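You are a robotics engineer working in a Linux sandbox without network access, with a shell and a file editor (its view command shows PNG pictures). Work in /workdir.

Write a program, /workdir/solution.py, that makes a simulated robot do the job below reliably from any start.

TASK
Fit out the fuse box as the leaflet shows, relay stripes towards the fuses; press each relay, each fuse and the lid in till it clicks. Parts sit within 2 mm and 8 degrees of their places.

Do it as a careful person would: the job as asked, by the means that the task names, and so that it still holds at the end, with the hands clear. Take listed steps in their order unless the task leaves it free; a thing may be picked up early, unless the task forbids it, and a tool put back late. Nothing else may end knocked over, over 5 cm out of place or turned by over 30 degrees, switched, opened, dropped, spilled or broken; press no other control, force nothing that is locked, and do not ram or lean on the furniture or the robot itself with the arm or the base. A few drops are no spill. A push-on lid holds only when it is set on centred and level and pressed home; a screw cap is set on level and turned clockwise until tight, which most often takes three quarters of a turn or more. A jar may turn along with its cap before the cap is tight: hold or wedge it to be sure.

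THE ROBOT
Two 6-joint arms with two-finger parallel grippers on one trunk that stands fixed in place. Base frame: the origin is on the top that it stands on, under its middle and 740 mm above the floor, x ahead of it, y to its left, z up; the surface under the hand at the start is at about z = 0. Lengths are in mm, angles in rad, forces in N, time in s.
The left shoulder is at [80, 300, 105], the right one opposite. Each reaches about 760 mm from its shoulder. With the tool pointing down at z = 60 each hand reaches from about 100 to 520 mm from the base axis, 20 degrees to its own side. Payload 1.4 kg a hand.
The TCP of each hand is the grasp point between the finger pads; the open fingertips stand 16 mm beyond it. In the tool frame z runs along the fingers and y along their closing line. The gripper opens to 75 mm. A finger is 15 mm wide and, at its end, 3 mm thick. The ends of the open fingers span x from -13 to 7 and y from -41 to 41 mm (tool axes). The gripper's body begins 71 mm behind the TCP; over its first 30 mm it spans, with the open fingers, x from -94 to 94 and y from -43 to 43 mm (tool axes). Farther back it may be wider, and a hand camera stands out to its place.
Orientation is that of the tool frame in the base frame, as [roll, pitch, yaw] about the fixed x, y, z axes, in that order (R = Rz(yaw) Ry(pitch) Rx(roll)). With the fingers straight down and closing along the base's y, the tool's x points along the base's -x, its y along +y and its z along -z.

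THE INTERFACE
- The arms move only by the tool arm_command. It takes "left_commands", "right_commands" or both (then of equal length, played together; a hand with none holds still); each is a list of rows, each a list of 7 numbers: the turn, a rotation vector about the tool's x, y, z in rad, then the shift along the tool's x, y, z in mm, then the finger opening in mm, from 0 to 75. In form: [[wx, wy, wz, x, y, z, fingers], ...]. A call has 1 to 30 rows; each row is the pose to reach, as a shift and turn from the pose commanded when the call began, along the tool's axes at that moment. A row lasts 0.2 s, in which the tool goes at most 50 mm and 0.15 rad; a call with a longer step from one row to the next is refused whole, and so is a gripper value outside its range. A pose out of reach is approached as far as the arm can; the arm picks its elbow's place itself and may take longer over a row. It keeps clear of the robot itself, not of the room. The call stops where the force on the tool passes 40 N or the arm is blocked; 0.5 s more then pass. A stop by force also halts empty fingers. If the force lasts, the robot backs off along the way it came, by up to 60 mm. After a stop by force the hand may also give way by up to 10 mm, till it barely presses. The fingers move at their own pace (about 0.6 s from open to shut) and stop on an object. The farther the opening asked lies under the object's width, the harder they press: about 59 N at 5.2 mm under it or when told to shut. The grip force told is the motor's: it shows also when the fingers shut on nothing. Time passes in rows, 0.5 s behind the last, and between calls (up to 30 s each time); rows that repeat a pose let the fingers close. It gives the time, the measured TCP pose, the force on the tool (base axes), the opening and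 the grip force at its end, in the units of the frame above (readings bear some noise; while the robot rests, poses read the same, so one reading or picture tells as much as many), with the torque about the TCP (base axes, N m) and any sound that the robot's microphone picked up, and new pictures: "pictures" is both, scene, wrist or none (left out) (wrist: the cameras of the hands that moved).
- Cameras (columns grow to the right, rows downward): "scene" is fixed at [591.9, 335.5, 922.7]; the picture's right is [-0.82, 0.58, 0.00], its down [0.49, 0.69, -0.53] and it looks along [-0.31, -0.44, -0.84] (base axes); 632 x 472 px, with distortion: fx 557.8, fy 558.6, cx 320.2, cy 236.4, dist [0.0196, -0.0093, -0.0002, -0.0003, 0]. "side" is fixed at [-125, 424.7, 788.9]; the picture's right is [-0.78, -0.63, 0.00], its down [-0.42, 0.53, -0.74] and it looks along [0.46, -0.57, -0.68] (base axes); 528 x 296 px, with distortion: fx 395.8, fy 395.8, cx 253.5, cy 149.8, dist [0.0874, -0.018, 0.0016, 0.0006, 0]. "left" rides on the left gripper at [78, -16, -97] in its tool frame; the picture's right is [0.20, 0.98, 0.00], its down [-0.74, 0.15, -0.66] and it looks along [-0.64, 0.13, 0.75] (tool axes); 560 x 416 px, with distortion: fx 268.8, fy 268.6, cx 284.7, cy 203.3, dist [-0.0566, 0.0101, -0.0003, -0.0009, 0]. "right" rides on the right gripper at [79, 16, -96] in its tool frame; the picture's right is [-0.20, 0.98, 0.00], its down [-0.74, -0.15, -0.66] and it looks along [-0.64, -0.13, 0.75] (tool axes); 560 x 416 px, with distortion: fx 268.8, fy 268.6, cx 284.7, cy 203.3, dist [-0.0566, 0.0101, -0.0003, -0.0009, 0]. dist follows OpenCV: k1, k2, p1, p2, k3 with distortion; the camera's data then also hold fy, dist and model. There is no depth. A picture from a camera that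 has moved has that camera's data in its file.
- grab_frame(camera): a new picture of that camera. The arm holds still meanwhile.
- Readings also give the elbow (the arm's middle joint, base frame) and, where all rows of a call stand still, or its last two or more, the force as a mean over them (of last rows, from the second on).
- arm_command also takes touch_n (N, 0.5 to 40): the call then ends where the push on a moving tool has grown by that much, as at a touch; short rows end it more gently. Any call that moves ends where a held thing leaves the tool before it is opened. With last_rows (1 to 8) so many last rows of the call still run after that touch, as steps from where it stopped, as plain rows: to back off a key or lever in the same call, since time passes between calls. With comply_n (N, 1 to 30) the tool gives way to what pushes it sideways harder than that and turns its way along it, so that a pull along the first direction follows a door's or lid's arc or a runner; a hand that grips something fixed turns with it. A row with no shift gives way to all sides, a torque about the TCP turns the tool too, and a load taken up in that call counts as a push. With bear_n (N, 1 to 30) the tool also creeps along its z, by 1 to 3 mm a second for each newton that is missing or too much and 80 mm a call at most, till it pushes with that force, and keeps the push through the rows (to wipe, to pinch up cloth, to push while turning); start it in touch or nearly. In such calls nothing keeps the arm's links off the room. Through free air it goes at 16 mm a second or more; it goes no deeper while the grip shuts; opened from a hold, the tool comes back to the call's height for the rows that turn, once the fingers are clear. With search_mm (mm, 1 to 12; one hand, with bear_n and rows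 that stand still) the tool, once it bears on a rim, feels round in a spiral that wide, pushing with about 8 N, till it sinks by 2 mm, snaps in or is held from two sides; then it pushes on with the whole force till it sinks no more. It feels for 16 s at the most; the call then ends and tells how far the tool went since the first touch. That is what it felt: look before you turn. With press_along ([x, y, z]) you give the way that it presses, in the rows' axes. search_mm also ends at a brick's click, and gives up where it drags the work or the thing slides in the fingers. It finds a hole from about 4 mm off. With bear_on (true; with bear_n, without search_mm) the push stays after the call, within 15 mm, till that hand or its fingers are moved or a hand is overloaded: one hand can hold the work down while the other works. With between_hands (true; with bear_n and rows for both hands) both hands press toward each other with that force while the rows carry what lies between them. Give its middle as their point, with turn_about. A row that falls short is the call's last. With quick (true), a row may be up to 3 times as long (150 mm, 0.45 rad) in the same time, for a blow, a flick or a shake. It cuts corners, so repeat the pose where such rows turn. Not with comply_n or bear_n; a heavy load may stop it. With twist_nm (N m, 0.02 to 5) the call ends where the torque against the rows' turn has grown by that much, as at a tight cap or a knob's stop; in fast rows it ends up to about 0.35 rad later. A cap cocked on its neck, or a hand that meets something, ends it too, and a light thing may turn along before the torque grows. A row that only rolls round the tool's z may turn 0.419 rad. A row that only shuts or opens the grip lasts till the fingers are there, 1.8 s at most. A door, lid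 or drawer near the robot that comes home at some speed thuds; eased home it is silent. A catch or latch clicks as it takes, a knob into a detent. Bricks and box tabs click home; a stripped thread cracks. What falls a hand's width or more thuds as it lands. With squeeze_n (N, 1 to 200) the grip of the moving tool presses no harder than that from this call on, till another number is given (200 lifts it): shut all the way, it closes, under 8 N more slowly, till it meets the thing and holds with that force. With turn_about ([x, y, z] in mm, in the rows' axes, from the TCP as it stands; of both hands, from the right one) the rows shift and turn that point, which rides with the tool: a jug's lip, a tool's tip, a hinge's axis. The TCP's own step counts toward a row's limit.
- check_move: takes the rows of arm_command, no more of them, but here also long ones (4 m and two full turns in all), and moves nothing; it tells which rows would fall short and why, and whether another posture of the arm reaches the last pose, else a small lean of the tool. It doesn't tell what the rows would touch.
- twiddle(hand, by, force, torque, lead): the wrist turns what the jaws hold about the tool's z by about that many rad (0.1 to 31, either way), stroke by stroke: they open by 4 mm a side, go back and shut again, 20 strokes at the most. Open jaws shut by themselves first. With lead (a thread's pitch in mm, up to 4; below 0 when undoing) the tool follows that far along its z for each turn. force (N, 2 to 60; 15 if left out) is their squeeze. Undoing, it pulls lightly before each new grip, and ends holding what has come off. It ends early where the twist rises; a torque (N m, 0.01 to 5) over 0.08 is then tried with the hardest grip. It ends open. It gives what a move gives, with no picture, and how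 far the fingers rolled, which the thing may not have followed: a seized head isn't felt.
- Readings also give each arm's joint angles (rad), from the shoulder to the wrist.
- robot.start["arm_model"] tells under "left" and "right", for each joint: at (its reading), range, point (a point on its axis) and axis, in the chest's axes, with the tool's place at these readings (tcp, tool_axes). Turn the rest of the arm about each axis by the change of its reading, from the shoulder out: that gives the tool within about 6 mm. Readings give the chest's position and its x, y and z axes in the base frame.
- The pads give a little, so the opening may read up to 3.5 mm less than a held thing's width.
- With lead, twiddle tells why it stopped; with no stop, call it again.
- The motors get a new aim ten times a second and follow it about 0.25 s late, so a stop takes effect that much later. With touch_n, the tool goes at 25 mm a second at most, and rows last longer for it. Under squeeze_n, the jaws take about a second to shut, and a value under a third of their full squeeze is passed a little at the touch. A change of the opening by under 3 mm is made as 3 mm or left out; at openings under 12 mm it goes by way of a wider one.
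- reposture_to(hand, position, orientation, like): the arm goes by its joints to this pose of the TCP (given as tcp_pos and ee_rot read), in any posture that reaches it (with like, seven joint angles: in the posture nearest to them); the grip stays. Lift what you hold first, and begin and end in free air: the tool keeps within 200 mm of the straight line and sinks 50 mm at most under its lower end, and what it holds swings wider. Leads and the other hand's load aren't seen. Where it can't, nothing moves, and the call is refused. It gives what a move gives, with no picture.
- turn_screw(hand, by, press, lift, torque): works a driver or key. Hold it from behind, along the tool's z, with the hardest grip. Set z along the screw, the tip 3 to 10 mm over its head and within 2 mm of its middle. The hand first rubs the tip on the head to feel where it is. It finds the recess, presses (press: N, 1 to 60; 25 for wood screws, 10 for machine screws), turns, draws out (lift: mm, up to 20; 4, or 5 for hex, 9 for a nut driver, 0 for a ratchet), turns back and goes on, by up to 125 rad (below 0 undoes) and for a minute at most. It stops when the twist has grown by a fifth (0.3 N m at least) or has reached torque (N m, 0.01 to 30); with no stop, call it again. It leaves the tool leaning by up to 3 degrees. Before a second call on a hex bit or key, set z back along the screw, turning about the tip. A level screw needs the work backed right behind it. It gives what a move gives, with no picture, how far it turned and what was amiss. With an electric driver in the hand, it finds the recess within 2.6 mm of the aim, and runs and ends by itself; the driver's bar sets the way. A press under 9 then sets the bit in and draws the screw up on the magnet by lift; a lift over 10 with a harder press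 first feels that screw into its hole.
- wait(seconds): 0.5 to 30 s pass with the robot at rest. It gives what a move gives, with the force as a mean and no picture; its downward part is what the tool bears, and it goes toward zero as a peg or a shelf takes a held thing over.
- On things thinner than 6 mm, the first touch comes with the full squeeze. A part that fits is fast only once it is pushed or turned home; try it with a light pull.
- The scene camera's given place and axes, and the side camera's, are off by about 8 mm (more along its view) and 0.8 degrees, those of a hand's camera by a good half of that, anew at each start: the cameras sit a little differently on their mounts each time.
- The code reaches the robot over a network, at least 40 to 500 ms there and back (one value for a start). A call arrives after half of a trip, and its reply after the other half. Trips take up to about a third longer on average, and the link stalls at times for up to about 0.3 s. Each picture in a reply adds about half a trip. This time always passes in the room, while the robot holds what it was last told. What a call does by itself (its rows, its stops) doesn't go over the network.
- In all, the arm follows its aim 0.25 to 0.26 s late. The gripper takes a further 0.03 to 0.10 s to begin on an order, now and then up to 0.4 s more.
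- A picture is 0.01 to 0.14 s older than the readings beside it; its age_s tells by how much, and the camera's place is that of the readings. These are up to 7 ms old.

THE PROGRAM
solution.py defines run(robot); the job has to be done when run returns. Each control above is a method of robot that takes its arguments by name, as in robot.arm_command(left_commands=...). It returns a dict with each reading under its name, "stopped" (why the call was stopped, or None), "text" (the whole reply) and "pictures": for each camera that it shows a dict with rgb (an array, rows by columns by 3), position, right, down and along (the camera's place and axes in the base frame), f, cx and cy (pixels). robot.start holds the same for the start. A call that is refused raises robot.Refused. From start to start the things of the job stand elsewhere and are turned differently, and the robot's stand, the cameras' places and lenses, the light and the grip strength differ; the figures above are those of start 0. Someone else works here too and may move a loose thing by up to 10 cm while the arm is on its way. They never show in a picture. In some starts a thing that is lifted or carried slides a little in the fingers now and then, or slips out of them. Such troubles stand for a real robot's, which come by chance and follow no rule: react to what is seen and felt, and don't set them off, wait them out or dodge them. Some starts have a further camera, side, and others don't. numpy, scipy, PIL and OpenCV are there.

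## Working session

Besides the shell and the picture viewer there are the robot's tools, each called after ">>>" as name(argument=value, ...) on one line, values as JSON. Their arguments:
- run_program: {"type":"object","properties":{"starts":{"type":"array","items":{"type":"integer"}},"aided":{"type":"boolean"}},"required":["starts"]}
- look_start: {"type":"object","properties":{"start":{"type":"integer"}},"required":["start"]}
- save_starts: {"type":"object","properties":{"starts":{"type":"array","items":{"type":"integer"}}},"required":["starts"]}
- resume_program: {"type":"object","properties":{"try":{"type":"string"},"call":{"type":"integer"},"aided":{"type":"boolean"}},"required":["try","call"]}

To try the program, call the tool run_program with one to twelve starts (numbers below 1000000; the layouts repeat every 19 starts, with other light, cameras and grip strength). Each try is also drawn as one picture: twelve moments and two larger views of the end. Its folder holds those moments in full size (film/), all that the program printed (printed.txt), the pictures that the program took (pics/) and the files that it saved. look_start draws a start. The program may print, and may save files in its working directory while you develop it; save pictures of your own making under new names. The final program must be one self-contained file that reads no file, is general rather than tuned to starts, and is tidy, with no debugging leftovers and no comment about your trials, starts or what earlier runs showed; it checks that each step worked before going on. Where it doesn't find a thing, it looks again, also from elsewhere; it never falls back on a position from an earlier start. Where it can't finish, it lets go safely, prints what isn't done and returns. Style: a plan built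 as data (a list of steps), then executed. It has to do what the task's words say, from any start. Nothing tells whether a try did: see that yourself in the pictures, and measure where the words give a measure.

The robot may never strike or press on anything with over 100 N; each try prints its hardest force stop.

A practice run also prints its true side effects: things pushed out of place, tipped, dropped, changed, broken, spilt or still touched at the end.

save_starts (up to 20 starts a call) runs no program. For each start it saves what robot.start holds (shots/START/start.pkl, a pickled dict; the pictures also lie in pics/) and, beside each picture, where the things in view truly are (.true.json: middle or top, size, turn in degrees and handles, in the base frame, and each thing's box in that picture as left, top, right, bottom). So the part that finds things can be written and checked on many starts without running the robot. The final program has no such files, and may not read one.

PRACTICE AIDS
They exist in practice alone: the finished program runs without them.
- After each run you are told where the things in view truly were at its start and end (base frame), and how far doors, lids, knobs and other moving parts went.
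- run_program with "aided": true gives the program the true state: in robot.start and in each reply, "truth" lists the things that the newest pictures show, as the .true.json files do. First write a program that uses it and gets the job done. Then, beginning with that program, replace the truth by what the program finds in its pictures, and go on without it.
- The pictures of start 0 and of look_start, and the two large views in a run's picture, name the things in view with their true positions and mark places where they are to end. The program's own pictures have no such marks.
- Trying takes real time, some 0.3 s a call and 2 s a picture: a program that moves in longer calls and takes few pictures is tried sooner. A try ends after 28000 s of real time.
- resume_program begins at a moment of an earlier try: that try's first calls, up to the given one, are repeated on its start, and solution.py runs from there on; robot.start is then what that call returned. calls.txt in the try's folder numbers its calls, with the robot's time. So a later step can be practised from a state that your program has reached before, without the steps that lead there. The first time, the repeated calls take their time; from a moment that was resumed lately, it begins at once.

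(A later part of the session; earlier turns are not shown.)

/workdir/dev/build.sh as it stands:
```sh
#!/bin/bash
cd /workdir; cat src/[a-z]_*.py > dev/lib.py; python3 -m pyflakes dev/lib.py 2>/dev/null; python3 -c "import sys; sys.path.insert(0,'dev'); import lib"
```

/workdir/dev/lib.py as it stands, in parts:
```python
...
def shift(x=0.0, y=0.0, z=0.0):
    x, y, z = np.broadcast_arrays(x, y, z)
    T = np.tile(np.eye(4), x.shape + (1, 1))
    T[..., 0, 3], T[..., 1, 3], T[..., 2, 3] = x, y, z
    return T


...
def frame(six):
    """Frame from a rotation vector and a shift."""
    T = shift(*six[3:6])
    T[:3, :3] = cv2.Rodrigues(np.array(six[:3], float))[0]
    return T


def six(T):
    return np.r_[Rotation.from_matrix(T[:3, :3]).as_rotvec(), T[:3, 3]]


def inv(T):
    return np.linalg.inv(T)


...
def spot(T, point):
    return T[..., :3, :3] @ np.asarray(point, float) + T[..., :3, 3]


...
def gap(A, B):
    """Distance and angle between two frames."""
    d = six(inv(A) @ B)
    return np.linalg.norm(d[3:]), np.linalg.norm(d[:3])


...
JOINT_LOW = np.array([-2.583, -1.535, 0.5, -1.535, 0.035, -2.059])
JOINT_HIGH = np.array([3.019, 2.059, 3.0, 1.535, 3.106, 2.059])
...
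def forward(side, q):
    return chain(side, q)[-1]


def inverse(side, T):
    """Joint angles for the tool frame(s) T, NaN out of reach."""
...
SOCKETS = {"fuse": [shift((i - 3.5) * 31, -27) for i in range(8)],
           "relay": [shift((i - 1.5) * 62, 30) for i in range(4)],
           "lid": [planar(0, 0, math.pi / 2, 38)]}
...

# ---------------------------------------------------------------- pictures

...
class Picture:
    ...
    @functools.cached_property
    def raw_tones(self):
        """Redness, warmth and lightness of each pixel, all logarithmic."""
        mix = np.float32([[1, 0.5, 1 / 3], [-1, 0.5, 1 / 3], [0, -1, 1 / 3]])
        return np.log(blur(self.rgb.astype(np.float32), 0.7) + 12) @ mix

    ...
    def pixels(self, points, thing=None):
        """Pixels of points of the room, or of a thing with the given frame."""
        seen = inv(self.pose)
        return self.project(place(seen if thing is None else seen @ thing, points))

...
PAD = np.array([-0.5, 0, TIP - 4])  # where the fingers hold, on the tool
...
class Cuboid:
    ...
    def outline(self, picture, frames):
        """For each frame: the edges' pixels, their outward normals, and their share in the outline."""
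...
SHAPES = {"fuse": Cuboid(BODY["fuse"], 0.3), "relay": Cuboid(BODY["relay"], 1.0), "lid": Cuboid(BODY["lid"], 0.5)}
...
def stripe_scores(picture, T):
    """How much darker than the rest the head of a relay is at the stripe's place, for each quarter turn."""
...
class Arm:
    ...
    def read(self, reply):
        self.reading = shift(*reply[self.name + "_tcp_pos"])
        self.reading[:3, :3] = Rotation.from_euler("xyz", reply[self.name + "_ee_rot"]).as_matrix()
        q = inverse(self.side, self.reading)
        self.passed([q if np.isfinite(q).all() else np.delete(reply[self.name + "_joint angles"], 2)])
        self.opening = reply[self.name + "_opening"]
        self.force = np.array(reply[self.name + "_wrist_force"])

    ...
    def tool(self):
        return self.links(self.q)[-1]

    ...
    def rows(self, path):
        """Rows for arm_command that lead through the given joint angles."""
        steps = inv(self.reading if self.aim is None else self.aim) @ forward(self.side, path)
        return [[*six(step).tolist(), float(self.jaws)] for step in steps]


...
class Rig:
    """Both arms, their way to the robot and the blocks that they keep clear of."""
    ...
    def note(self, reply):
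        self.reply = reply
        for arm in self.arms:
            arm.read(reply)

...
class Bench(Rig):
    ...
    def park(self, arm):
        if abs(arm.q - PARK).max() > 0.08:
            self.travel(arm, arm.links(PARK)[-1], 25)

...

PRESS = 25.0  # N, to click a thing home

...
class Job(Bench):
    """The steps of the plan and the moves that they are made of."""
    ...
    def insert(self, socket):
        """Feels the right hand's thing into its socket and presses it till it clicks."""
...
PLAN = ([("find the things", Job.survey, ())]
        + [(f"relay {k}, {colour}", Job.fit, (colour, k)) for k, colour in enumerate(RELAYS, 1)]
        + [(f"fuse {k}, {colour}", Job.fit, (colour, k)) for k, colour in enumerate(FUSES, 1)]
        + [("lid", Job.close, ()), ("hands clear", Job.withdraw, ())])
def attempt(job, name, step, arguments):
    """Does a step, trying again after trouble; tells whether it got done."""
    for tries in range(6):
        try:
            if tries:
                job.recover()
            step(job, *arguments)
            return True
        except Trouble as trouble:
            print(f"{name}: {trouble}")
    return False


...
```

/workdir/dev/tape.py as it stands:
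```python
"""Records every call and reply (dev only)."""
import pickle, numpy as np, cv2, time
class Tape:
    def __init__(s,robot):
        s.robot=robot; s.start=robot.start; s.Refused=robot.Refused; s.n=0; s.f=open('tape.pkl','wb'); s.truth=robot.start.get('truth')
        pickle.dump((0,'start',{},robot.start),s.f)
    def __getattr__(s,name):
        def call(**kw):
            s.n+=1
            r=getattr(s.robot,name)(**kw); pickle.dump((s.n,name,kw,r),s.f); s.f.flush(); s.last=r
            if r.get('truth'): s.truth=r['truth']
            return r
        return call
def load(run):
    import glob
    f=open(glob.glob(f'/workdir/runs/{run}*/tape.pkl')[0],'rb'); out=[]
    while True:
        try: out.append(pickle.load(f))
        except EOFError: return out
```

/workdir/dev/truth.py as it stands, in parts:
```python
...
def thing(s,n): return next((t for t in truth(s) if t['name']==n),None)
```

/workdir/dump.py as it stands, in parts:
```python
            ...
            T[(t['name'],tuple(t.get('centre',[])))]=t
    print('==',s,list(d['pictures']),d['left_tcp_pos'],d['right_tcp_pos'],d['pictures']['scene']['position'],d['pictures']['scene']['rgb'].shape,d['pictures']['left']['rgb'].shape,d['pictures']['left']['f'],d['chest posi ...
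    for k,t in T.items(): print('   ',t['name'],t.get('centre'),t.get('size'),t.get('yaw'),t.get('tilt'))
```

```bash
cd /workdir; mkdir -p states; cat > dev/wrap.py <<'EOF'
"""Runs the built program with logging, overlays and resumable states (dev only)."""
import os, sys, time, pickle, traceback, functools, json, re
import numpy as np, cv2
import lib
from lib import *
np.set_printoptions(precision=1, suppress=True, linewidth=200)
class Tape:
    def __init__(s,robot,n=0,keep=True):
        s.robot=robot; s.start=robot.start; s.Refused=robot.Refused; s.n=n; s.f=open('tape.pkl','wb'); s.truth=robot.start.get('truth'); s.t=robot.start['time']; s.last=robot.start; s.keep=keep
    def __getattr__(s,name):
        def call(**kw):
            s.n+=1
            r=getattr(s.robot,name)(**kw); s.last=r; s.t=r.get('time',s.t)
            pickle.dump((s.n,name,kw,{k:v for k,v in r.items() if k!='pictures'}),s.f); s.f.flush()
            if r.get('truth'): s.truth=r['truth']
            if r.get('stopped') or r.get('heard'): log('   !!',name,'stopped:',r.get('stopped'),'heard:',r.get('heard'))
            return r
        return call
G=dict(depth=0,tape=None,f=None,job=None)
def log(*a):
    t=G['tape']; print('%4d %6.1f %s'%(t.n,t.t,'  '*G['depth']),*a,file=G['f'],flush=True)
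lib.log=log
def d6(T):
    x=six(T); return np.r_[np.degrees(x[:3]),x[3:]]
def show(v):
    if isinstance(v,Arm): return v.name
    if isinstance(v,Thing): return '<%s %s z%s fit%.2f>'%(v.colour,v.middle,np.round(v.T[:3,2],1),v.fit)
    if isinstance(v,Grip): return '<grip %s w%.0f o%.0f ready%d s%.1f>'%(v.arm.name,v.width,v.opening,v.ready,v.score)
    if isinstance(v,Picture): return 'pic'
    if isinstance(v,np.ndarray): return str(d6(v)) if v.shape==(4,4) else str(v) if v.size<10 else 'arr'
    if isinstance(v,(list,tuple)): return '('+' '.join(map(show,v))+')' if len(v)<7 else 'list%d'%len(v)
    if isinstance(v,float): return '%.2f'%v
    return str(v)[:60]
def traced(name,f):
    @functools.wraps(f)
    def g(s,*a,**k):
        log(name,*map(show,a)); G['depth']+=1; c=time.process_time()
        try:
            r=f(s,*a,**k)
            if r is not None: log('->',show(r))
            return r
        except Trouble as e:
            if not getattr(e,'told',0): log('TROUBLE',e); e.told=1
            raise
        finally: G['depth']-=1
    return g
def draw(p,kind,T,size=150,z=2,before=None):
    c=p.pixels([[0,0,8]],T)[0]; im=cv2.resize(cv2.getRectSubPix(p.rgb,(size,size),tuple(map(float,c))),None,fx=z,fy=z,interpolation=cv2.INTER_CUBIC)
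    f=lambda u:tuple(((u-c+size/2)*z-.5).round().astype(int))
    for F,col in ((before,(0,255,255)),(T,(255,0,255))):
        if F is None: continue
        at,n,sh=SHAPES[kind].outline(p,F)
        for u in at[(sh>0)]: cv2.circle(im,f(u),1 if F is T else 0,col,-1)
    return im
def keep(tag,im,text=''):
    cv2.putText(im,'%d %s %s'%(G['tape'].n,tag,text),(2,12),0,.42,(255,255,0),1)
    cv2.imwrite('o/%04d_%s.jpg'%(G['tape'].n,tag),im[...,::-1],[1,92])
def true_near(colour,point):
    T=[t for t in (G['tape'].truth or []) if colour in t['name'] or (colour=='black' and 'lid' in t['name'])]
    if not T: return ''
    t=min(T,key=lambda t:np.linalg.norm(np.array(t['centre'])-point)); return 'true %s %s'%(t['name'],np.array(t['centre']))
def patch():
    held,offered,picture,follow=lib.locate_held,lib.locate_offered,Rig.picture,Job.follow
    def locate_held(p,thing,tool,play):
        T,s=held(p,thing,tool,play); pads=shift(*PAD)
        log('held',thing.colour,'play',play,'moved',d6(inv(pads)@T@inv(thing.T)@pads),'share %.2f'%s,'at',spot(tool@T,SHAPES[thing.kind].middle),true_near(thing.colour,tool[:3,3]))
        keep('held%d'%play,draw(p,thing.kind,tool@T,before=tool@thing.T),'%.2f'%s); dump('held',(p,thing.colour,thing.T,tool)); return T,s
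    def locate_offered(p,thing,T0):
        T,s=offered(p,thing,T0); log('offered moved',d6(inv(T0)@T),'share %.2f'%s,stripe_scores(p,T).round(2).tolist() if thing.kind=='relay' else '')
        keep('offer',draw(p,thing.kind,T,before=T0),'%.2f'%s); dump('offer',(p,thing.colour,T0)); return T,s
    def pic(s,arm):
        p=picture(s,arm); G['pic']=p; return p
    def fol(s,arm,thing):
        T0=thing.T
        try: follow(s,arm,thing)
        finally:
            log('follow moved',d6(inv(T0)@thing.T),show(thing),true_near(thing.colour,thing.middle)); keep('follow',draw(G['pic'],thing.kind,thing.T,before=T0)); dump('follow',(G['pic'],thing.colour,T0))
    lib.locate_held,lib.locate_offered,Rig.picture,Job.follow=locate_held,locate_offered,pic,fol
    for name in TRACE:
        if hasattr(Job,name): setattr(Job,name,traced(name,getattr(Job,name)))
TRACE='survey fit_camera calibrate view_box find_box look_around look_again take_stock inspect pick_out shut pick lay_down fetch in_the_way offer hand_over sight hover insert press let_go fit close withdraw recover park'.split()
def bare(p):
    q=copy.copy(p); q.__dict__={k:v for k,v in p.__dict__.items() if k not in('free','raw_tones','tones','wood','arm')}; q.hand=getattr(getattr(p,'arm',None),'name',None); return q
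def dump(tag,data):
    pickle.dump(tuple(bare(x) if isinstance(x,Picture) else [bare(y) for y in x] if isinstance(x,list) and x and isinstance(x[0],Picture) else x for x in data),open('d/%04d_%s.pkl'%(G['tape'].n,tag),'wb'))
lib.dump=dump
def key(r): return '/workdir/states/%.2f_%.1f_%.1f.pkl'%(r['time'],r['left_tcp_pos'][0],r['right_tcp_pos'][1])
def save(job,k):
    t=job.robot; job.robot=None; reply=job.reply; job.reply=None
    pickle.dump((k,t.n,job),open(key(t.last),'wb')); pickle.dump((k,t.n,job),open('d/%04d_state%d.pkl'%(t.n,k),'wb')); job.robot=t; job.reply=reply
def main(robot,until=99,tries=None,only=None):
    os.makedirs('o',exist_ok=True); os.makedirs('d',exist_ok=True); G['f']=open('log.txt','w'); patch()
    if robot.start['time']>0:
        k0,n,job=pickle.load(open(key(robot.start),'rb')); G['tape']=job.robot=Tape(robot,n); job.note(robot.start)
        for part in job.seated: part.T=min(SOCKETS[part.kind],key=lambda S:gap(S,part.T)[0]) if part.kind!='lid' else part.T
    else:
        k0=0; G['tape']=Tape(robot); job=Job(G['tape'])
    if tries: lib.TRIES=tries
    try:
        for k,(name,step,arguments) in list(enumerate(PLAN))[k0:until]:
            if only and k and k not in only: continue
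            if k: save(job,k)
            log('=== STEP',k,name)
            if not attempt(job,name,getattr(Job,step.__name__),arguments): print('GAVE UP at',k,name,'call',G['tape'].n); break
            if k==0:
                for p in job.parts+[job.lid]: log('part',show(p))
        else:
            k+=1; save(job,k); print('reached',k,'call',G['tape'].n,'t %.0f cpu %.0f'%(G['tape'].t,time.process_time()))
    except Exception:
        print(traceback.format_exc()[-1500:])
EOF
sed -i 's/for tries in range(6):/for tries in range(TRIES):/; s/^PRESS = 25.0  # N, to click a thing home/PRESS = 25.0  # N, to click a thing home\nTRIES = 6  # for each step/' src/j_job.py
cat > solution.py <<'EOF'
import sys
sys.path.insert(0,'/workdir/dev')
import wrap
def run(robot): wrap.main(robot,until=2,tries=1)
EOF
dev/build.sh
```

```text
(no output)
```

>>> run_program(starts=[0,1], aided=true)

```text
start 0: the program ran to its end; ended at 147 s after 57 calls; force stops 0; side effects: none; picture: runs/019_start0/film.png
truly, at the start (base frame, mm): fuse box middle [310.0, -190.0, 25.0], turned -90.0 degrees; red fuse middle [410.0, -51.0, 4.0], turned 2.0 degrees; yellow fuse middle [129.0, -90.0, 4.0], turned -120.0 degrees; green fuse middle [501.0, 72.0, 4.0], turned 76.0 degrees; blue fuse middle [202.0, -164.0, 4.0], turned 39.0 degrees; yellow fuse middle [358.0, 224.0, 4.0], turned -18.0 degrees; orange fuse middle [324.0, 112.0, 24.0], turned 90.0 degrees; green fuse middle [324.0, 67.0, 24.0], turned 90.0 degrees; red fuse middle [466.0, -32.0, 4.0], turned -165.0 degrees; grey relay middle [387.0, 122.0, 28.0], turned 90.0 degrees; white relay middle [387.0, 58.0, 28.0], turned 90.0 degrees; grey relay middle [449.0, -119.0, 14.0], turned -157.0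 degrees; teal relay middle [282.0, 202.0, 14.0], turned 19.0 degrees; clear lid middle [309.0, -490.0, 40.0], turned 156.0 degrees; lid board middle [356.0, -443.0, 5.0], turned -90.0 degrees; black plug middle [327.0, 467.0, 8.0], turned 0.0 degrees
truly, at the end (base frame, mm): fuse box middle [310.0, -190.0, 25.0], turned -90.0 degrees; red fuse middle [410.0, -51.0, 4.0], turned 2.0 degrees; yellow fuse middle [129.0, -90.0, 4.0], turned -120.0 degrees; green fuse middle [501.0, 72.0, 4.0], turned 76.0 degrees; blue fuse middle [202.0, -164.0, 4.0], turned 39.0 degrees; yellow fuse middle [358.0, 224.0, 4.0], turned -18.0 degrees; orange fuse middle [324.0, 112.0, 24.0], turned 90.0 degrees; green fuse middle [324.0, 67.0, 24.0], turned 90.0 degrees; red fuse middle [466.0, -32.0, 4.0], turned -165.0 degrees; grey relay middle [387.0, 122.0, 28.0], turned 90.0 degrees; white relay middle [387.0, 58.0, 28.0], turned 90.0 degrees; grey relay middle [449.0, -119.0, 14.0], turned -157.0 degrees; teal relay middle [282.0, 202.0, 14.0], turned 19.0 degrees; clear lid middle [309.0, -490.0, 40.0], turned 156.0 degrees; fuse and relay board middle [355.0, 90.0, 10.0], turned -90.0 degrees; fuse box leaflet middle [621.0, -191.0, 133.0], turned -91.0 degrees
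Traceback (most recent call last):
  File "/workdir/dev/wrap.py", line 102, in main
    if k: save(job,k)
          ~~~~^^^^^^^
  File "/workdir/dev/wrap.py", line 90, in save
    pickle.dump((k,t.n,job),open(key(t.last),'wb')); pickle.dump((k,t.n,job),open('d/%04d_state%d.pkl'%(t.n,k),'wb')); job.robot=t; job.reply=reply
                                 ~~~^^^^^^^^
  File "/workdir/dev/wrap.py", line 87, in key
    def key(r): return '/workdir/states/%.2f_%.1f_%.1f.pkl'%(r['time'],r['left_tcp_pos'][0],r['right_tcp_pos'][1])
                                                             ~^^^^^^^^
KeyError: 'time'

start 1: the program ran to its end; ended at 114 s after 55 calls; force stops 0; side effects: none; picture: runs/019_start1/film.png
truly, at the start (base frame, mm): fuse box middle [356.0, -124.0, 25.0], turned -174.0 degrees; red fuse middle [120.0, 232.0, 4.0], turned 155.0 degrees; yellow fuse middle [407.0, 27.0, 4.0], turned -86.0 degrees; green fuse middle [531.0, 89.0, 4.0], turned 135.0 degrees; yellow fuse middle [187.0, 36.0, 4.0], turned 97.0 degrees; orange fuse middle [324.0, 163.0, 24.0], turned 90.0 degrees; green fuse middle [324.0, 118.0, 24.0], turned 90.0 degrees; red fuse middle [445.0, 295.0, 4.0], turned -106.0 degrees; grey relay middle [387.0, 172.0, 28.0], turned 90.0 degrees; white relay middle [387.0, 108.0, 28.0], turned 90.0 degrees; grey relay middle [517.0, 205.0, 14.0], turned -123.0 degrees; teal relay middle [338.0, 296.0, 14.0], turned -61.0 degrees; clear lid middle [309.0, -408.0, 40.0], turned 153.0 degrees; lid board middle [306.0, -383.0, 5.0], turned -102.0 degrees; fuse and relay board middle [355.0, 140.0, 10.0], turned -90.0 degrees; red plug middle [257.0, 472.0, 8.0], turned 0.0 degrees
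truly, at the end (base frame, mm): fuse box middle [356.0, -124.0, 25.0], turned -174.0 degrees; red fuse middle [120.0, 232.0, 4.0], turned 155.0 degrees; yellow fuse middle [407.0, 27.0, 4.0], turned -86.0 degrees; green fuse middle [531.0, 89.0, 4.0], turned 135.0 degrees; blue fuse middle [214.0, 167.0, 4.0], turned 96.0 degrees; yellow fuse middle [187.0, 36.0, 4.0], turned 97.0 degrees; orange fuse middle [324.0, 163.0, 24.0], turned 90.0 degrees; green fuse middle [324.0, 118.0, 24.0], turned 90.0 degrees; red fuse middle [445.0, 295.0, 4.0], turned -106.0 degrees; grey relay middle [387.0, 172.0, 28.0], turned 90.0 degrees; white relay middle [387.0, 108.0, 28.0], turned 90.0 degrees; grey relay middle [517.0, 205.0, 14.0], turned -123.0 degrees; teal relay middle [338.0, 296.0, 14.0], turned -61.0 degrees; clear lid middle [309.0, -408.0, 40.0], turned 153.0 degrees; fuse and relay board middle [355.0, 140.0, 10.0], turned -90.0 degrees; fuse box leaflet middle [627.0, -162.0, 133.0], turned -90.0 degrees
Traceback (most recent call last):
  File "/workdir/dev/wrap.py", line 102, in main
    if k: save(job,k)
          ~~~~^^^^^^^
  File "/workdir/dev/wrap.py", line 90, in save
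    pickle.dump((k,t.n,job),open(key(t.last),'wb')); pickle.dump((k,t.n,job),open('d/%04d_state%d.pkl'%(t.n,k),'wb')); job.robot=t; job.reply=reply
                                 ~~~^^^^^^^^
  File "/workdir/dev/wrap.py", line 87, in key
    def key(r): return '/workdir/states/%.2f_%.1f_%.1f.pkl'%(r['time'],r['left_tcp_pos'][0],r['right_tcp_pos'][1])
                                                             ~^^^^^^^^
KeyError: 'time'
```

```bash
cd /workdir; python3 - <<'EOF'
s=open('dev/wrap.py').read()
s=s.replace("    t=job.robot; job.robot=None;","    t=job.robot\n    if 'time' not in t.last: job.note(t.wait(seconds=0.5))\n    job.robot=None;")
open('dev/wrap.py','w').write(s)
EOF
cat runs/019_start0/log.txt; tail -5 runs/019_start0/calls.txt; grep -c . runs/019_start1/log.txt;  tail -14 runs/019_start1/log.txt
```

```text
   0    0.0  === STEP 0 find the things
   0    0.0  survey
   0    0.0    fit_camera left
   2    1.4    fit_camera right
   4    3.2    park left
   5    6.8    calibrate right
   5    6.8      find_box right
   7   10.4        view_box right pic 64
   7   10.4          -> True
   9   14.2      view_box right pic 64
   9   14.2        -> True
  12   26.7      view_box right pic 64
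  12   26.7        -> True
  14   32.3      view_box right pic 64
  14   32.3        -> True
  16   40.2      view_box right pic 24
  16   40.2        -> True
  18   47.3      view_box right pic 24
  18   47.3        -> True
  21   56.5      view_box right pic 24
  21   56.5        -> True
  24   66.8      view_box right pic 24
  24   66.8        -> True
  24   66.8      -> list7
  24   66.8    look_around right False
  32   83.4      -> (pic pic pic pic)
  32   83.4    park right
  33   87.5    calibrate left
  35   92.2      view_box left pic 64
  35   92.2        -> True
  38  102.9      view_box left pic 64
  38  102.9        -> True
  40  106.6      view_box left pic 64
  40  106.6        -> True
  43  116.9      view_box left pic 24
  43  116.9        -> True
  45  121.2      view_box left pic 24
  45  121.2        -> True
  47  125.1      view_box left pic 24
  47  125.1        -> True
  49  132.7      view_box left pic 24
  49  132.7        -> True
  49  132.7      -> list7
  49  132.7    look_around left False
  57  146.4      -> (pic pic pic pic)
  57  146.4    take_stock list22
  57  146.4  part <yellow [132.9 -81.    4.1] z[0.5 0.9 0. ] fit0.91>
  57  146.4  part <white [387.6  58.9  32.9] z[-0. -0.  1.] fit0.91>
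  57  146.4  part <blue [ 196.4 -166.4    4.2] z[-0.8 -0.6 -0. ] fit0.88>
  57  146.4  part <red [472.3 -27.    4.1] z[1.  0.3 0. ] fit0.86>
  57  146.4  part <red [402.9 -49.4   4.2] z[-1. -0.  0.] fit0.85>
  57  146.4  part <grey [387.6 122.8  32.8] z[-0. -0.  1.] fit0.70>
  57  146.4  part <green [500.   65.5   4.2] z[-0.2 -1.  -0. ] fit0.70>
  57  146.4  part <yellow [353.6 227.2   4.2] z[-0.9  0.3  0. ] fit0.66>
  57  146.4  part <grey [ 452.9 -117.7   13.9] z[ 0.9  0.3 -0. ] fit0.65>
  57  146.4  part <orange [325.6 113.1  31. ] z[-0. -0.  1.] fit0.62>
  57  146.4  part <teal [276.7 206.   13.7] z[ 0.9 -0.3 -0. ] fit0.53>
  57  146.4  part <green [325.8  67.5  30.7] z[-0. -0.  1.] fit0.41>
  57  146.4  part <black [ 308.8 -488.8   64. ] z[0. 0. 1.] fit1.00>
53 140.4 s grab_frame
54 143.2 s arm_command
55 143.7 s grab_frame
56 146.4 s arm_command
57 146.8 s grab_frame
57
  47  103.2    look_around left False
  55  113.8      -> (pic pic pic pic)
  55  113.8    take_stock list22
  55  113.8  part <red [447.6 300.2   4.1] z[ 0.3  1.  -0. ] fit0.93>
  55  113.8  part <yellow [406.8  18.9   4.1] z[ 0.1 -1.   0. ] fit0.84>
  55  113.8  part <orange [323.9 161.9  30.7] z[-0. -0.  1.] fit0.72>
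  55  113.8  part <white [386.8 108.8  33. ] z[-0. -0.  1.] fit0.69>
  55  113.8  part <yellow [186.8  29.8   4.1] z[ 0.1 -1.   0. ] fit0.67>
  55  113.8  part <grey [520.8 207.8  13.9] z[ 0.8 -0.6 -0. ] fit0.62>
  55  113.8  part <teal [336.  300.   13.8] z[-0.5  0.9  0. ] fit0.59>
  55  113.8  part <green [324.4 118.2  30.7] z[-0. -0.  1.] fit0.54>
  55  113.8  part <grey [386.9 170.3  32.7] z[-0. -0.  1.] fit0.51>
  55  113.8  part <green [534.4  83.7   4.2] z[ 0.7 -0.7 -0. ] fit0.39>
  55  113.8  part <black [ 308.8 -408.8   64. ] z[0. 0. 1.] fit1.00>
```

>>> run_program(starts=[0,1], aided=true)

```text
start 0: the program ran to its end; ended at 177 s after 69 calls; force stops 0; side effects: relay is still touched; picture: runs/020_start0/film.png
truly, at the start (base frame, mm): fuse box middle [310.0, -190.0, 25.0], turned -90.0 degrees; red fuse middle [410.0, -51.0, 4.0], turned 2.0 degrees; yellow fuse middle [129.0, -90.0, 4.0], turned -120.0 degrees; green fuse middle [501.0, 72.0, 4.0], turned 76.0 degrees; blue fuse middle [202.0, -164.0, 4.0], turned 39.0 degrees; yellow fuse middle [358.0, 224.0, 4.0], turned -18.0 degrees; orange fuse middle [324.0, 112.0, 24.0], turned 90.0 degrees; green fuse middle [324.0, 67.0, 24.0], turned 90.0 degrees; red fuse middle [466.0, -32.0, 4.0], turned -165.0 degrees; grey relay middle [387.0, 122.0, 28.0], turned 90.0 degrees; white relay middle [387.0, 58.0, 28.0], turned 90.0 degrees; grey relay middle [449.0, -119.0, 14.0], turned -157.0 degrees; teal relay middle [282.0, 202.0, 14.0], turned 19.0 degrees; clear lid middle [309.0, -490.0, 40.0], turned 156.0 degrees; lid board middle [356.0, -443.0, 5.0], turned -90.0 degrees; black plug middle [327.0, 467.0, 8.0], turned 0.0 degrees
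truly, at the end (base frame, mm): fuse box middle [310.0, -190.0, 25.0], turned -90.0 degrees; red fuse middle [410.0, -51.0, 4.0], turned 2.0 degrees; yellow fuse middle [129.0, -90.0, 4.0], turned -120.0 degrees; green fuse middle [501.0, 72.0, 4.0], turned 76.0 degrees; blue fuse middle [202.0, -164.0, 4.0], turned 39.0 degrees; yellow fuse middle [358.0, 224.0, 4.0], turned -18.0 degrees; orange fuse middle [324.0, 113.0, 24.0], turned 90.0 degrees; green fuse middle [324.0, 68.0, 24.0], turned 90.0 degrees; red fuse middle [466.0, -32.0, 4.0], turned -165.0 degrees; grey relay middle [385.0, 123.0, 78.0], turned 90.0 degrees; white relay middle [387.0, 58.0, 28.0], turned 90.0 degrees; grey relay middle [449.0, -119.0, 14.0], turned -157.0 degrees; teal relay middle [282.0, 202.0, 14.0], turned 19.0 degrees; clear lid middle [309.0, -490.0, 40.0], turned 156.0 degrees; fuse and relay board middle [354.0, 90.0, 10.0], turned -90.0 degrees; lid board middle [356.0, -443.0, 5.0], turned -90.0 degrees
Traceback (most recent call last):
  File "/workdir/dev/wrap.py", line 106, in main
    if not attempt(job,name,getattr(Job,step.__name__),arguments): print('GAVE UP at',k,name,'call',G['tape'].n); break
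           ~~~~~~~^^^^^^^^^^^^^^^^^^^^^^^^^^^^^^^^^^^^^^^^^^^^^^^
  File "/workdir/dev/lib.py", line 1902, in attempt
    step(job, *arguments)
    ~~~~^^^^^^^^^^^^^^^^^
  File "/workdir/dev/wrap.py", line 39, in g
    r=f(s,*a,**k)
  File "/workdir/dev/lib.py", line 1835, in fit
    self.fetch(colour)
    ~~~~~~~~~~^^^^^^^^
  File "/workdir/dev/wrap.py", line 39, in g
    r=f(s,*a,**k)
  File "/workdir/dev/lib.py", line 1699, in fetch
    self.pick(part, grips[0])
    ~~~~~~~~~^^^^^^^^^^^^^^^^
  File "/workdir/dev/wrap.py", line 39, in g
    r=f(s,*a,**k)
  File "/workdir/dev/lib.py", line 1674, in pick
    self.check_load(arm)
    ~~~~~~~~~~~~~~~^^^^^
  File "/workdir/dev/lib.py", line 1633, in check_load
    T, share = locate_held(picture, arm.load, arm.tool, play)
               ~~~~~~~~~~~^^^^^^^^^^^^^^^^^^^^^^^^^^^^^^^^^^^
  File "/workdir/dev/wrap.py", line 65, in locate_held
    T,s=held(p,thing,tool,play); pads=shift(*PAD)
        ~~~~^^^^^^^^^^^^^^^^^^^
  File "/workdir/dev/lib.py", line 617, in locate_held
    T, share = fits[fits[1][1] > fits[0][1] + 0.12]
               ~~~~^^^^^^^^^^^^^^^^^^^^^^^^^^^^^^^^
TypeError: list indices must be integers or slices, not numpy.bool

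start 1: the program ran to its end; ended at 128 s after 61 calls; force stops 0; side effects: none; picture: runs/020_start1/film.png
truly, at the start (base frame, mm): fuse box middle [356.0, -124.0, 25.0], turned -174.0 degrees; red fuse middle [120.0, 232.0, 4.0], turned 155.0 degrees; yellow fuse middle [407.0, 27.0, 4.0], turned -86.0 degrees; green fuse middle [531.0, 89.0, 4.0], turned 135.0 degrees; yellow fuse middle [187.0, 36.0, 4.0], turned 97.0 degrees; orange fuse middle [324.0, 163.0, 24.0], turned 90.0 degrees; green fuse middle [324.0, 118.0, 24.0], turned 90.0 degrees; red fuse middle [445.0, 295.0, 4.0], turned -106.0 degrees; grey relay middle [387.0, 172.0, 28.0], turned 90.0 degrees; white relay middle [387.0, 108.0, 28.0], turned 90.0 degrees; grey relay middle [517.0, 205.0, 14.0], turned -123.0 degrees; teal relay middle [338.0, 296.0, 14.0], turned -61.0 degrees; clear lid middle [309.0, -408.0, 40.0], turned 153.0 degrees; lid board middle [306.0, -383.0, 5.0], turned -102.0 degrees; fuse and relay board middle [355.0, 140.0, 10.0], turned -90.0 degrees; red plug middle [257.0, 472.0, 8.0], turned 0.0 degrees
truly, at the end (base frame, mm): fuse box middle [356.0, -124.0, 25.0], turned -174.0 degrees; red fuse middle [120.0, 232.0, 4.0], turned 155.0 degrees; yellow fuse middle [407.0, 27.0, 4.0], turned -86.0 degrees; green fuse middle [531.0, 89.0, 4.0], turned 135.0 degrees; blue fuse middle [214.0, 167.0, 4.0], turned 96.0 degrees; yellow fuse middle [187.0, 36.0, 4.0], turned 97.0 degrees; orange fuse middle [324.0, 163.0, 24.0], turned 90.0 degrees; green fuse middle [324.0, 118.0, 24.0], turned 90.0 degrees; red fuse middle [445.0, 295.0, 4.0], turned -106.0 degrees; grey relay middle [387.0, 172.0, 28.0], turned 90.0 degrees;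 white relay middle [387.0, 108.0, 28.0], turned 90.0 degrees; grey relay middle [521.0, 135.0, 14.0], turned 111.0 degrees; teal relay middle [338.0, 296.0, 14.0], turned -61.0 degrees; clear lid middle [309.0, -408.0, 40.0], turned 153.0 degrees; fuse and relay board middle [355.0, 140.0, 10.0], turned -90.0 degrees; lid board middle [306.0, -383.0, 5.0], turned -102.0 degrees
relay 1, grey: the grey relay is no longer where it was
GAVE UP at 1 relay 1, grey call 61
```

```bash
cd /workdir; sed -i 's/T, share = fits\[fits\[1\]\[1\] > fits\[0\]\[1\] + 0.12\]/T, share = fits[1] if fits[1][1] > fits[0][1] + 0.12 else fits[0]/' src/c_thing.py; sed -i "s/TRACE='survey/TRACE='face survey/" dev/wrap.py; dev/build.sh; sed -n '/STEP 1/,$p' runs/020_start0/log.txt;  sed -n '/STEP 1/,$p' runs/020_start1/log.txt; ls states
```

```text
  58  156.8  === STEP 1 relay 1, grey
  58  156.8  fit grey 1
  58  156.8    fetch grey
  58  156.8      pick_out grey
  58  156.8        inspect <grey [388.3 123.5  32.9] z[-0. -0.  1.] fit0.74>
  58  156.8          park right
  60  159.2          -> <grey [388.8 125.1  32.9] z[ 0. -0.  1.] fit0.83>
  60  159.2        -> <grey [388.8 125.1  32.9] z[ 0. -0.  1.] fit0.83>
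  60  159.2      pick <grey [388.8 125.1  32.9] z[ 0. -0.  1.] fit0.83> <grip left w28 o42 ready0 s6.8>
  60  159.2        park right
  63  167.2        follow moved [ 0.   0.   0.6  3.  -0.9 -0.7] <grey [387.9 122.1  32.2] z[-0. -0.  1.] fit0.83> true grey relay [387. 122.  28.]
  66  172.5        shut left <grey [387.9 122.1  32.2] z[-0. -0.  1.] fit0.83> [  0.   -0.  -89.3 387.9 122.1  19.2] 28.00
  56  117.2  === STEP 1 relay 1, grey
  56  117.2  fit grey 1
  56  117.2    fetch grey
  56  117.2      pick_out grey
  56  117.2        inspect <grey [521.6 208.1  13.8] z[ 0.8 -0.6 -0. ] fit0.63>
  56  117.2          park right
  58  119.4          -> <grey [520.1 211.5  13.8] z[ 0.6  0.8 -0. ] fit0.68>
  58  119.4        -> <grey [520.1 211.5  13.8] z[ 0.6  0.8 -0. ] fit0.68>
  58  119.4      pick <grey [520.1 211.5  13.8] z[ 0.6  0.8 -0. ] fit0.68> <grip left w28 o42 ready1 s5.9>
  58  119.4        park right
  61  127.5        follow moved [ 0. -0.  0. -0.  0. -0.] <grey [520.1 211.5  13.8] z[ 0.6  0.8 -0. ] fit0.68> true grey relay [521. 135.  14.]
  61  127.5        TROUBLE the grey relay is no longer where it was
117.20_411.2_-430.7.pkl
156.80_415.7_-427.2.pkl
```

>>> resume_program(try="020_start0", call=58, aided=true)

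```text
start 0: the program ran to its end; ended at 196 s after 20 calls; force stops 0; side effects: relay is still touched; picture: runs/021_start0/film.png
truly, at the start (base frame, mm): fuse box middle [310.0, -190.0, 25.0], turned -90.0 degrees; red fuse middle [410.0, -51.0, 4.0], turned 2.0 degrees; yellow fuse middle [129.0, -90.0, 4.0], turned -120.0 degrees; green fuse middle [501.0, 72.0, 4.0], turned 76.0 degrees; blue fuse middle [202.0, -164.0, 4.0], turned 39.0 degrees; yellow fuse middle [358.0, 224.0, 4.0], turned -18.0 degrees; orange fuse middle [324.0, 112.0, 24.0], turned 90.0 degrees; green fuse middle [324.0, 67.0, 24.0], turned 90.0 degrees; red fuse middle [466.0, -32.0, 4.0], turned -165.0 degrees; grey relay middle [387.0, 122.0, 28.0], turned 90.0 degrees; white relay middle [387.0, 58.0, 28.0], turned 90.0 degrees; grey relay middle [449.0, -119.0, 14.0], turned -157.0 degrees; teal relay middle [282.0, 202.0, 14.0], turned 19.0 degrees; clear lid middle [309.0, -490.0, 40.0], turned 156.0 degrees; lid board middle [356.0, -443.0, 5.0], turned -90.0 degrees; black plug middle [327.0, 467.0, 8.0], turned 0.0 degrees
truly, at the end (base frame, mm): fuse box middle [310.0, -190.0, 25.0], turned -90.0 degrees; red fuse middle [410.0, -51.0, 4.0], turned 2.0 degrees; yellow fuse middle [129.0, -90.0, 4.0], turned -120.0 degrees; green fuse middle [501.0, 72.0, 4.0], turned 76.0 degrees; blue fuse middle [202.0, -164.0, 4.0], turned 39.0 degrees; yellow fuse middle [358.0, 224.0, 4.0], turned -18.0 degrees; orange fuse middle [324.0, 112.0, 24.0], turned 90.0 degrees; green fuse middle [324.0, 68.0, 24.0], turned 90.0 degrees; red fuse middle [466.0, -32.0, 4.0], turned -165.0 degrees; grey relay middle [171.0, 155.0, 14.0], turned 68.0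 degrees; white relay middle [387.0, 58.0, 28.0], turned 90.0 degrees; grey relay middle [449.0, -119.0, 14.0], turned -157.0 degrees; teal relay middle [282.0, 202.0, 14.0], turned 19.0 degrees; clear lid middle [309.0, -490.0, 40.0], turned 156.0 degrees; fuse and relay board middle [354.0, 90.0, 10.0], turned -90.0 degrees; red plug middle [187.0, 417.0, 8.0], turned 0.0 degrees
relay 1, grey: the grey relay is no longer where it was
GAVE UP at 1 relay 1, grey call 78
```

```bash
cd /workdir; cat > dev/ov.py <<'EOF'
"""ov.py run [cols] [pattern]: sheet of a run's overlays"""
import sys,glob,cv2,numpy as np
run=sys.argv[1]; cols=int(sys.argv[2]) if len(sys.argv)>2 else 5; pats=sys.argv[3:] or ['']
fs=sorted({f for p in pats for f in glob.glob(f'/workdir/runs/{run}*/o/*{p}*.jpg')})[:40]
ims=[cv2.imread(f) for f in fs]; h=max(i.shape[0] for i in ims); w=max(i.shape[1] for i in ims)
ims=[np.pad(i,((0,h-i.shape[0]),(0,w-i.shape[1]),(0,0))) for i in ims]
while len(ims)%cols: ims.append(ims[0]*0)
cv2.imwrite('/workdir/v/a.png',np.vstack([np.hstack(ims[i:i+cols]) for i in range(0,len(ims),cols)])); print(len(fs))
EOF
cat runs/021_start0/log.txt; python3 dev/ov.py 021 4
```

```text
  58  156.8  === STEP 1 relay 1, grey
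  58  156.8  fit grey 1
  58  156.8    fetch grey
  58  156.8      pick_out grey
  58  156.8        inspect <grey [388.3 123.5  32.9] z[-0. -0.  1.] fit0.74>
  58  156.8          park right
  58  156.8          face left [388.3 123.5  32.9] (170 200 240) 20 ()
  60  159.2          -> <grey [388.8 124.8  32.8] z[0. 0. 1.] fit0.67>
  60  159.2        -> <grey [388.8 124.8  32.8] z[0. 0. 1.] fit0.67>
  60  159.2      pick <grey [388.8 124.8  32.8] z[0. 0. 1.] fit0.67> <grip left w28 o42 ready0 s6.7>
  60  159.2        park right
  63  167.7        follow moved [ 0.   0.   1.8  3.3 -0.7 -0.6] <grey [388.1 121.5  32.2] z[-0. -0.  1.] fit0.67> true grey relay [387. 122.  28.]
  65  171.6        shut left <grey [388.1 121.5  32.2] z[-0. -0.  1.] fit0.67> [  0.    0.  -89.6 388.1 121.5  19.2] 28.00
  68  175.0        held grey play 3 moved [ 0.4  0.5  0.3 -1.   0.   0.2] share 0.74 at [386.6 121.5  83.6] true grey relay [386. 123.  78.]
  68  175.0      lay_down left
  68  175.0        park right
  73  187.5      pick_out grey
  73  187.5        inspect <grey [157.4 135.4  14. ] z[-1.  0.  0.] fit1.00>
  73  187.5          park right
  73  187.5          face left [157.4 135.4  14. ] (170 200 240) 20 ()
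  75  189.4          -> <grey [154.  135.1  13.1] z[-1.  0.  0.] fit0.94>
  75  189.4        -> <grey [154.  135.1  13.1] z[-1.  0.  0.] fit0.94>
  75  189.4      pick <grey [154.  135.1  13.1] z[-1.  0.  0.] fit0.94> <grip left w28 o42 ready1 s6.7>
  75  189.4        park right
  78  195.2        follow moved [ 0. -0.  0.  0. -0.  0.] <grey [154.  135.1  13.1] z[-1.  0.  0.] fit0.94> true grey relay [171. 155.  14.]
  78  195.2        TROUBLE the grey relay is no longer where it was
3
```

View /workdir/v/a.png

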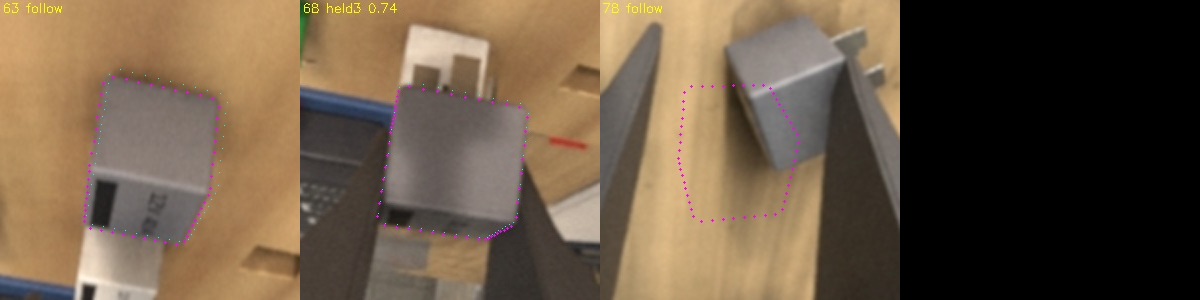

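View /workdir/runs/021_start0/film.png

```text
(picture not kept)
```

```bash
cd /workdir; ls runs/021_start0/pics runs/021_start0/film | head -40; python3 - <<'EOF'
import sys; sys.path.insert(0,'dev')
from tape import load
import numpy as np
for n,name,kw,r in load('021'):
    if 'time' in r: print(n,name,len(kw.get('left_commands',[])),r['time'],r['left_tcp_pos'],r['left_ee_rot'],r['left_wrist_force'],r['left_opening'])
EOF
```

```text
runs/021_start0/film:
00_0s.png
01_14s.png
02_32s.png
03_46s.png
04_64s.png
05_77s.png
06_100s.png
07_115s.png
08_132s.png
09_157s.png
10_181s.png
11_196s.png

runs/021_start0/pics:
080_left.json
080_left.png
084_left.json
084_left.png
089_left.json
089_left.png
097_left.json
097_left.png
101_left.json
101_left.png
59 arm_command 5 159.2 [371.5, 109.3, 121.0] [-3.105, -0.543, 0.782] [0.6, -1.5, 0.4] 75.0
61 arm_command 1 163.5 [370.7, 110.3, 120.7] [-3.102, -0.543, 0.78] [0.7, -0.4, -0.1] 42.0
62 arm_command 16 167.7 [389.2, 135.7, 84.7] [-3.053, 0.656, 1.618] [1.5, -1.1, 0.5] 42.0
64 arm_command 2 169.7 [388.8, 132.3, 62.0] [-3.061, 0.667, 1.642] [0.0, 0.0, 0.2] 42.0
65 arm_command 5 171.6 [388.8, 131.9, 38.2] [-3.06, 0.667, 1.644] [0.6, -0.2, 0.9] 42.0
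66 arm_command 1 172.8 [389.0, 131.6, 37.4] [-3.063, 0.667, 1.644] [0.0, 0.2, 0.6] 27.0
67 arm_command 6 175.0 [387.3, 133.2, 88.7] [-3.04, 0.659, 1.661] [-3.0, -0.5, -2.9] 27.0
69 arm_command 20 180.8 [166.1, 141.7, 77.6] [-3.134, -0.52, 0.012] [0.7, -0.6, 0.2] 27.0
70 arm_command 7 183.0 [165.1, 142.6, 33.2] [-3.135, -0.52, 0.009] [-0.4, -0.1, 0.1] 27.0
71 arm_command 1 184.3 [165.4, 142.7, 33.1] [-3.131, -0.525, 0.007] [0.5, -0.5, 0.4] 42.9
72 arm_command 5 185.6 [165.7, 144.4, 42.6] [-3.126, -0.525, 0.002] [0.5, -0.5, -1.9] 42.9
73 arm_command 5 187.5 [166.8, 144.8, 86.1] [-3.126, -0.525, 0.008] [-0.8, -0.4, -2.5] 42.9
74 arm_command 3 189.4 [151.8, 140.5, 55.1] [-3.128, -0.539, 0.003] [0.9, 0.3, 0.0] 42.9
76 arm_command 1 191.7 [151.8, 140.6, 55.1] [-3.128, -0.539, 0.003] [0.3, -0.4, 0.3] 42.9
77 arm_command 26 195.2 [157.3, 176.9, 44.9] [2.886, -0.171, 1.551] [0.3, 0.3, 2.2] 43.1
```

```bash
cd /workdir; python3 - <<'EOF'
import sys; sys.path.insert(0,'dev')
from tape import load
import numpy as np
from lib import *
np.set_printoptions(precision=2,suppress=True,linewidth=200)
T=load('021')
for n,name,kw,r in T:
    if n==76: prev=r
    if n==77:
        print(r['text'][:1500]); print(r.keys())
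        R=shift(*prev['left_tcp_pos']); R[:3,:3]=Rotation.from_euler('xyz',prev['left_ee_rot']).as_matrix()
        for row in kw['left_commands']:
            F=R@frame(row); print(F[:3,3],inverse(-1,F))
EOF
```

```text
time: 195.2
left_tcp_pos: [157.3, 176.9, 44.9]
left_ee_rot: [2.886, -0.171, 1.551]
left_wrist_force: [0.3, 0.3, 2.2]
left_moment: [-0.06, -0.05, -0.01]
left_opening: 43.1
left_finger_force: 1.0
left_joint angles: [1.299, -0.176, 0.0, 2.375, 1.033, 1.866, -0.3]
left_elbow: [52.8, 325.0, 365.0]
left hand out of reach, approached as far as the arm can: row 13 (row 13: the arm would meet the robot's body; short by 1.0 mm and 0.122 rad)
right_tcp_pos: [293.5, -427.4, 343.8]
right_ee_rot: [3.139, 0.791, 2.639]
right_wrist_force: [0.2, 0.4, -0.3]
right_moment: [0.0, 0.01, -0.01]
right_opening: 75.0
right_finger_force: 0.0
right_joint angles: [-0.501, -0.255, 0.0, 1.251, 1.356, 1.571, 0.002]
right_elbow: [19.1, -278.1, 360.2]
left joints allow a turn about the tool's z of: [1.571, 0.0]
chest position: [0.1, -0.0, 104.9]
chest axes: [[1.0, 0.0, 0.0], [0.0, 1.0, 0.0], [0.0, 0.0, 1.0]]
dict_keys(['stopped', 'text', 'time', 'left_tcp_pos', 'left_ee_rot', 'left_wrist_force', 'left_moment', 'left_opening', 'left_finger_force', 'left_joint angles', 'left_elbow', 'left hand out of reach, approached as far as the arm can', 'right_tcp_pos', 'right_ee_rot', 'right_wrist_force', 'right_moment', 'right_opening', 'right_finger_force', 'right_joint angles', 'right_elbow', "left joints allow a turn about the tool's z of", 'chest position', 'chest axes', 'truth'])
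[153.43 143.31  54.65] [ 1.74 -0.27  2.53  1.01  2.08 -1.29]
[156.16 148.66  53.66] [ 1.7  -0.26  2.52  1.01  2.06 -1.2 ]
[158.22 153.84  52.59] [ 1.66 -0.26  2.51  1.01  2.04 -1.11]
[159.63 158.77  51.46] [ 1.62 -0.25  2.49  1.02  2.02 -1.02]
[160.45 163.36  50.29] [ 1.58 -0.24  2.48  1.02  2.   -0.94]
[160.72 167.51  49.11] [ 1.53 -0.23  2.47  1.02  1.98 -0.85]
[160.51 171.17  47.94] [ 1.49 -0.22  2.45  1.02  1.95 -0.76]
[159.91 174.27  46.81] [ 1.45 -0.21  2.44  1.03  1.93 -0.67]
[158.98 176.76  45.73] [ 1.41 -0.21  2.42  1.03  1.91 -0.58]
[157.84 178.59  44.75] [ 1.37 -0.2   2.41  1.03  1.89 -0.49]
[156.57 179.73  43.87] [ 1.33 -0.19  2.4   1.03  1.87 -0.4 ]
[155.28 180.18  43.11] [ 1.29 -0.18  2.38  1.04  1.85 -0.31]
[154.08 179.94  42.5 ] [ 1.25 -0.17  2.37  1.04  1.82 -0.22]
[153.06 179.01  42.05] [ 1.21 -0.16  2.36  1.04  1.8  -0.13]
[152.33 177.43  41.78] [ 1.17 -0.16  2.34  1.04  1.78 -0.05]
[151.99 175.22  41.7 ] [ 1.13 -0.15  2.33  1.04  1.76  0.04]
[152.13 172.46  41.82] [ 1.09 -0.14  2.32  1.05  1.74  0.13]
[152.85 169.2   42.15] [ 1.05 -0.13  2.3   1.05  1.72  0.22]
[154.21 165.53  42.69] [ 1.01 -0.13  2.29  1.05  1.7   0.31]
[156.3  161.52  43.46] [ 0.97 -0.12  2.28  1.05  1.67  0.4 ]
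[159.16 157.27  44.44] [ 0.93 -0.11  2.26  1.05  1.65  0.49]
[162.85 152.9   45.64] [ 0.88 -0.1   2.25  1.06  1.63  0.57]
[167.4  148.5   47.06] [ 0.84 -0.1   2.24  1.06  1.61  0.66]
[172.82 144.19  48.68] [ 0.8  -0.09  2.22  1.06  1.59  0.75]
[175.87 142.1   49.57] [ 0.78 -0.08  2.22  1.06  1.58  0.8 ]
[175.87 142.1   49.57] [ 0.78 -0.08  2.22  1.06  1.58  0.8 ]
```

```bash
cd /workdir; cp solution.py dev/sol_wrap.py; cat > solution.py <<'EOF'
import sys,pickle
sys.path.insert(0,'/workdir/dev')
from lib import *
def run(robot):
    job=Job(robot); L,R=job.arms
    job.park(R); job.park(L)
    rng=np.random.default_rng(int(robot.start['left_tcp_pos'][0]*10)); out=[]
    for i in range(500):
        arm=job.arms[i%2]
        while True:
            q=rng.uniform(np.maximum(JOINT_LOW+.05,[-1,-9,1.2,-9,.7,-9]),np.minimum(JOINT_HIGH-.05,[2.2,9,9,9,2.4,9]))
            T=forward(arm.side,q); p=T[:3,3]
            if T[2,2]<-.3 and -10<p[2]<250 and (np.hypot(p[0]-60,p[1]+300*arm.side)<190 or np.hypot(p[0],p[1])<170) and p[0]>0: break
        for _ in range(200):
            m=q+rng.normal(size=6)*[.4,.3,.4,.3,.2,.5]; m=np.clip(m,JOINT_LOW+.05,JOINT_HIGH-.05); pm=forward(arm.side,m)[:3,3]
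            if np.hypot(pm[0]-60,pm[1]+300*arm.side)>270 and np.hypot(pm[0],pm[1])>260 and pm[2]>20 and pm[0]>150: break
        path=np.vstack([np.linspace(arm.q,m,7)[1:],np.linspace(m,q,25)[1:]])
        try: r=robot.check_move(**{arm.name+'_commands':arm.rows(path)})
        except robot.Refused as e: r={'text':'refused '+str(e)}
        out.append((arm.name,path,r['text']))
    pickle.dump(out,open('probe.pkl','wb'))
EOF
```

```text
(no output)
```

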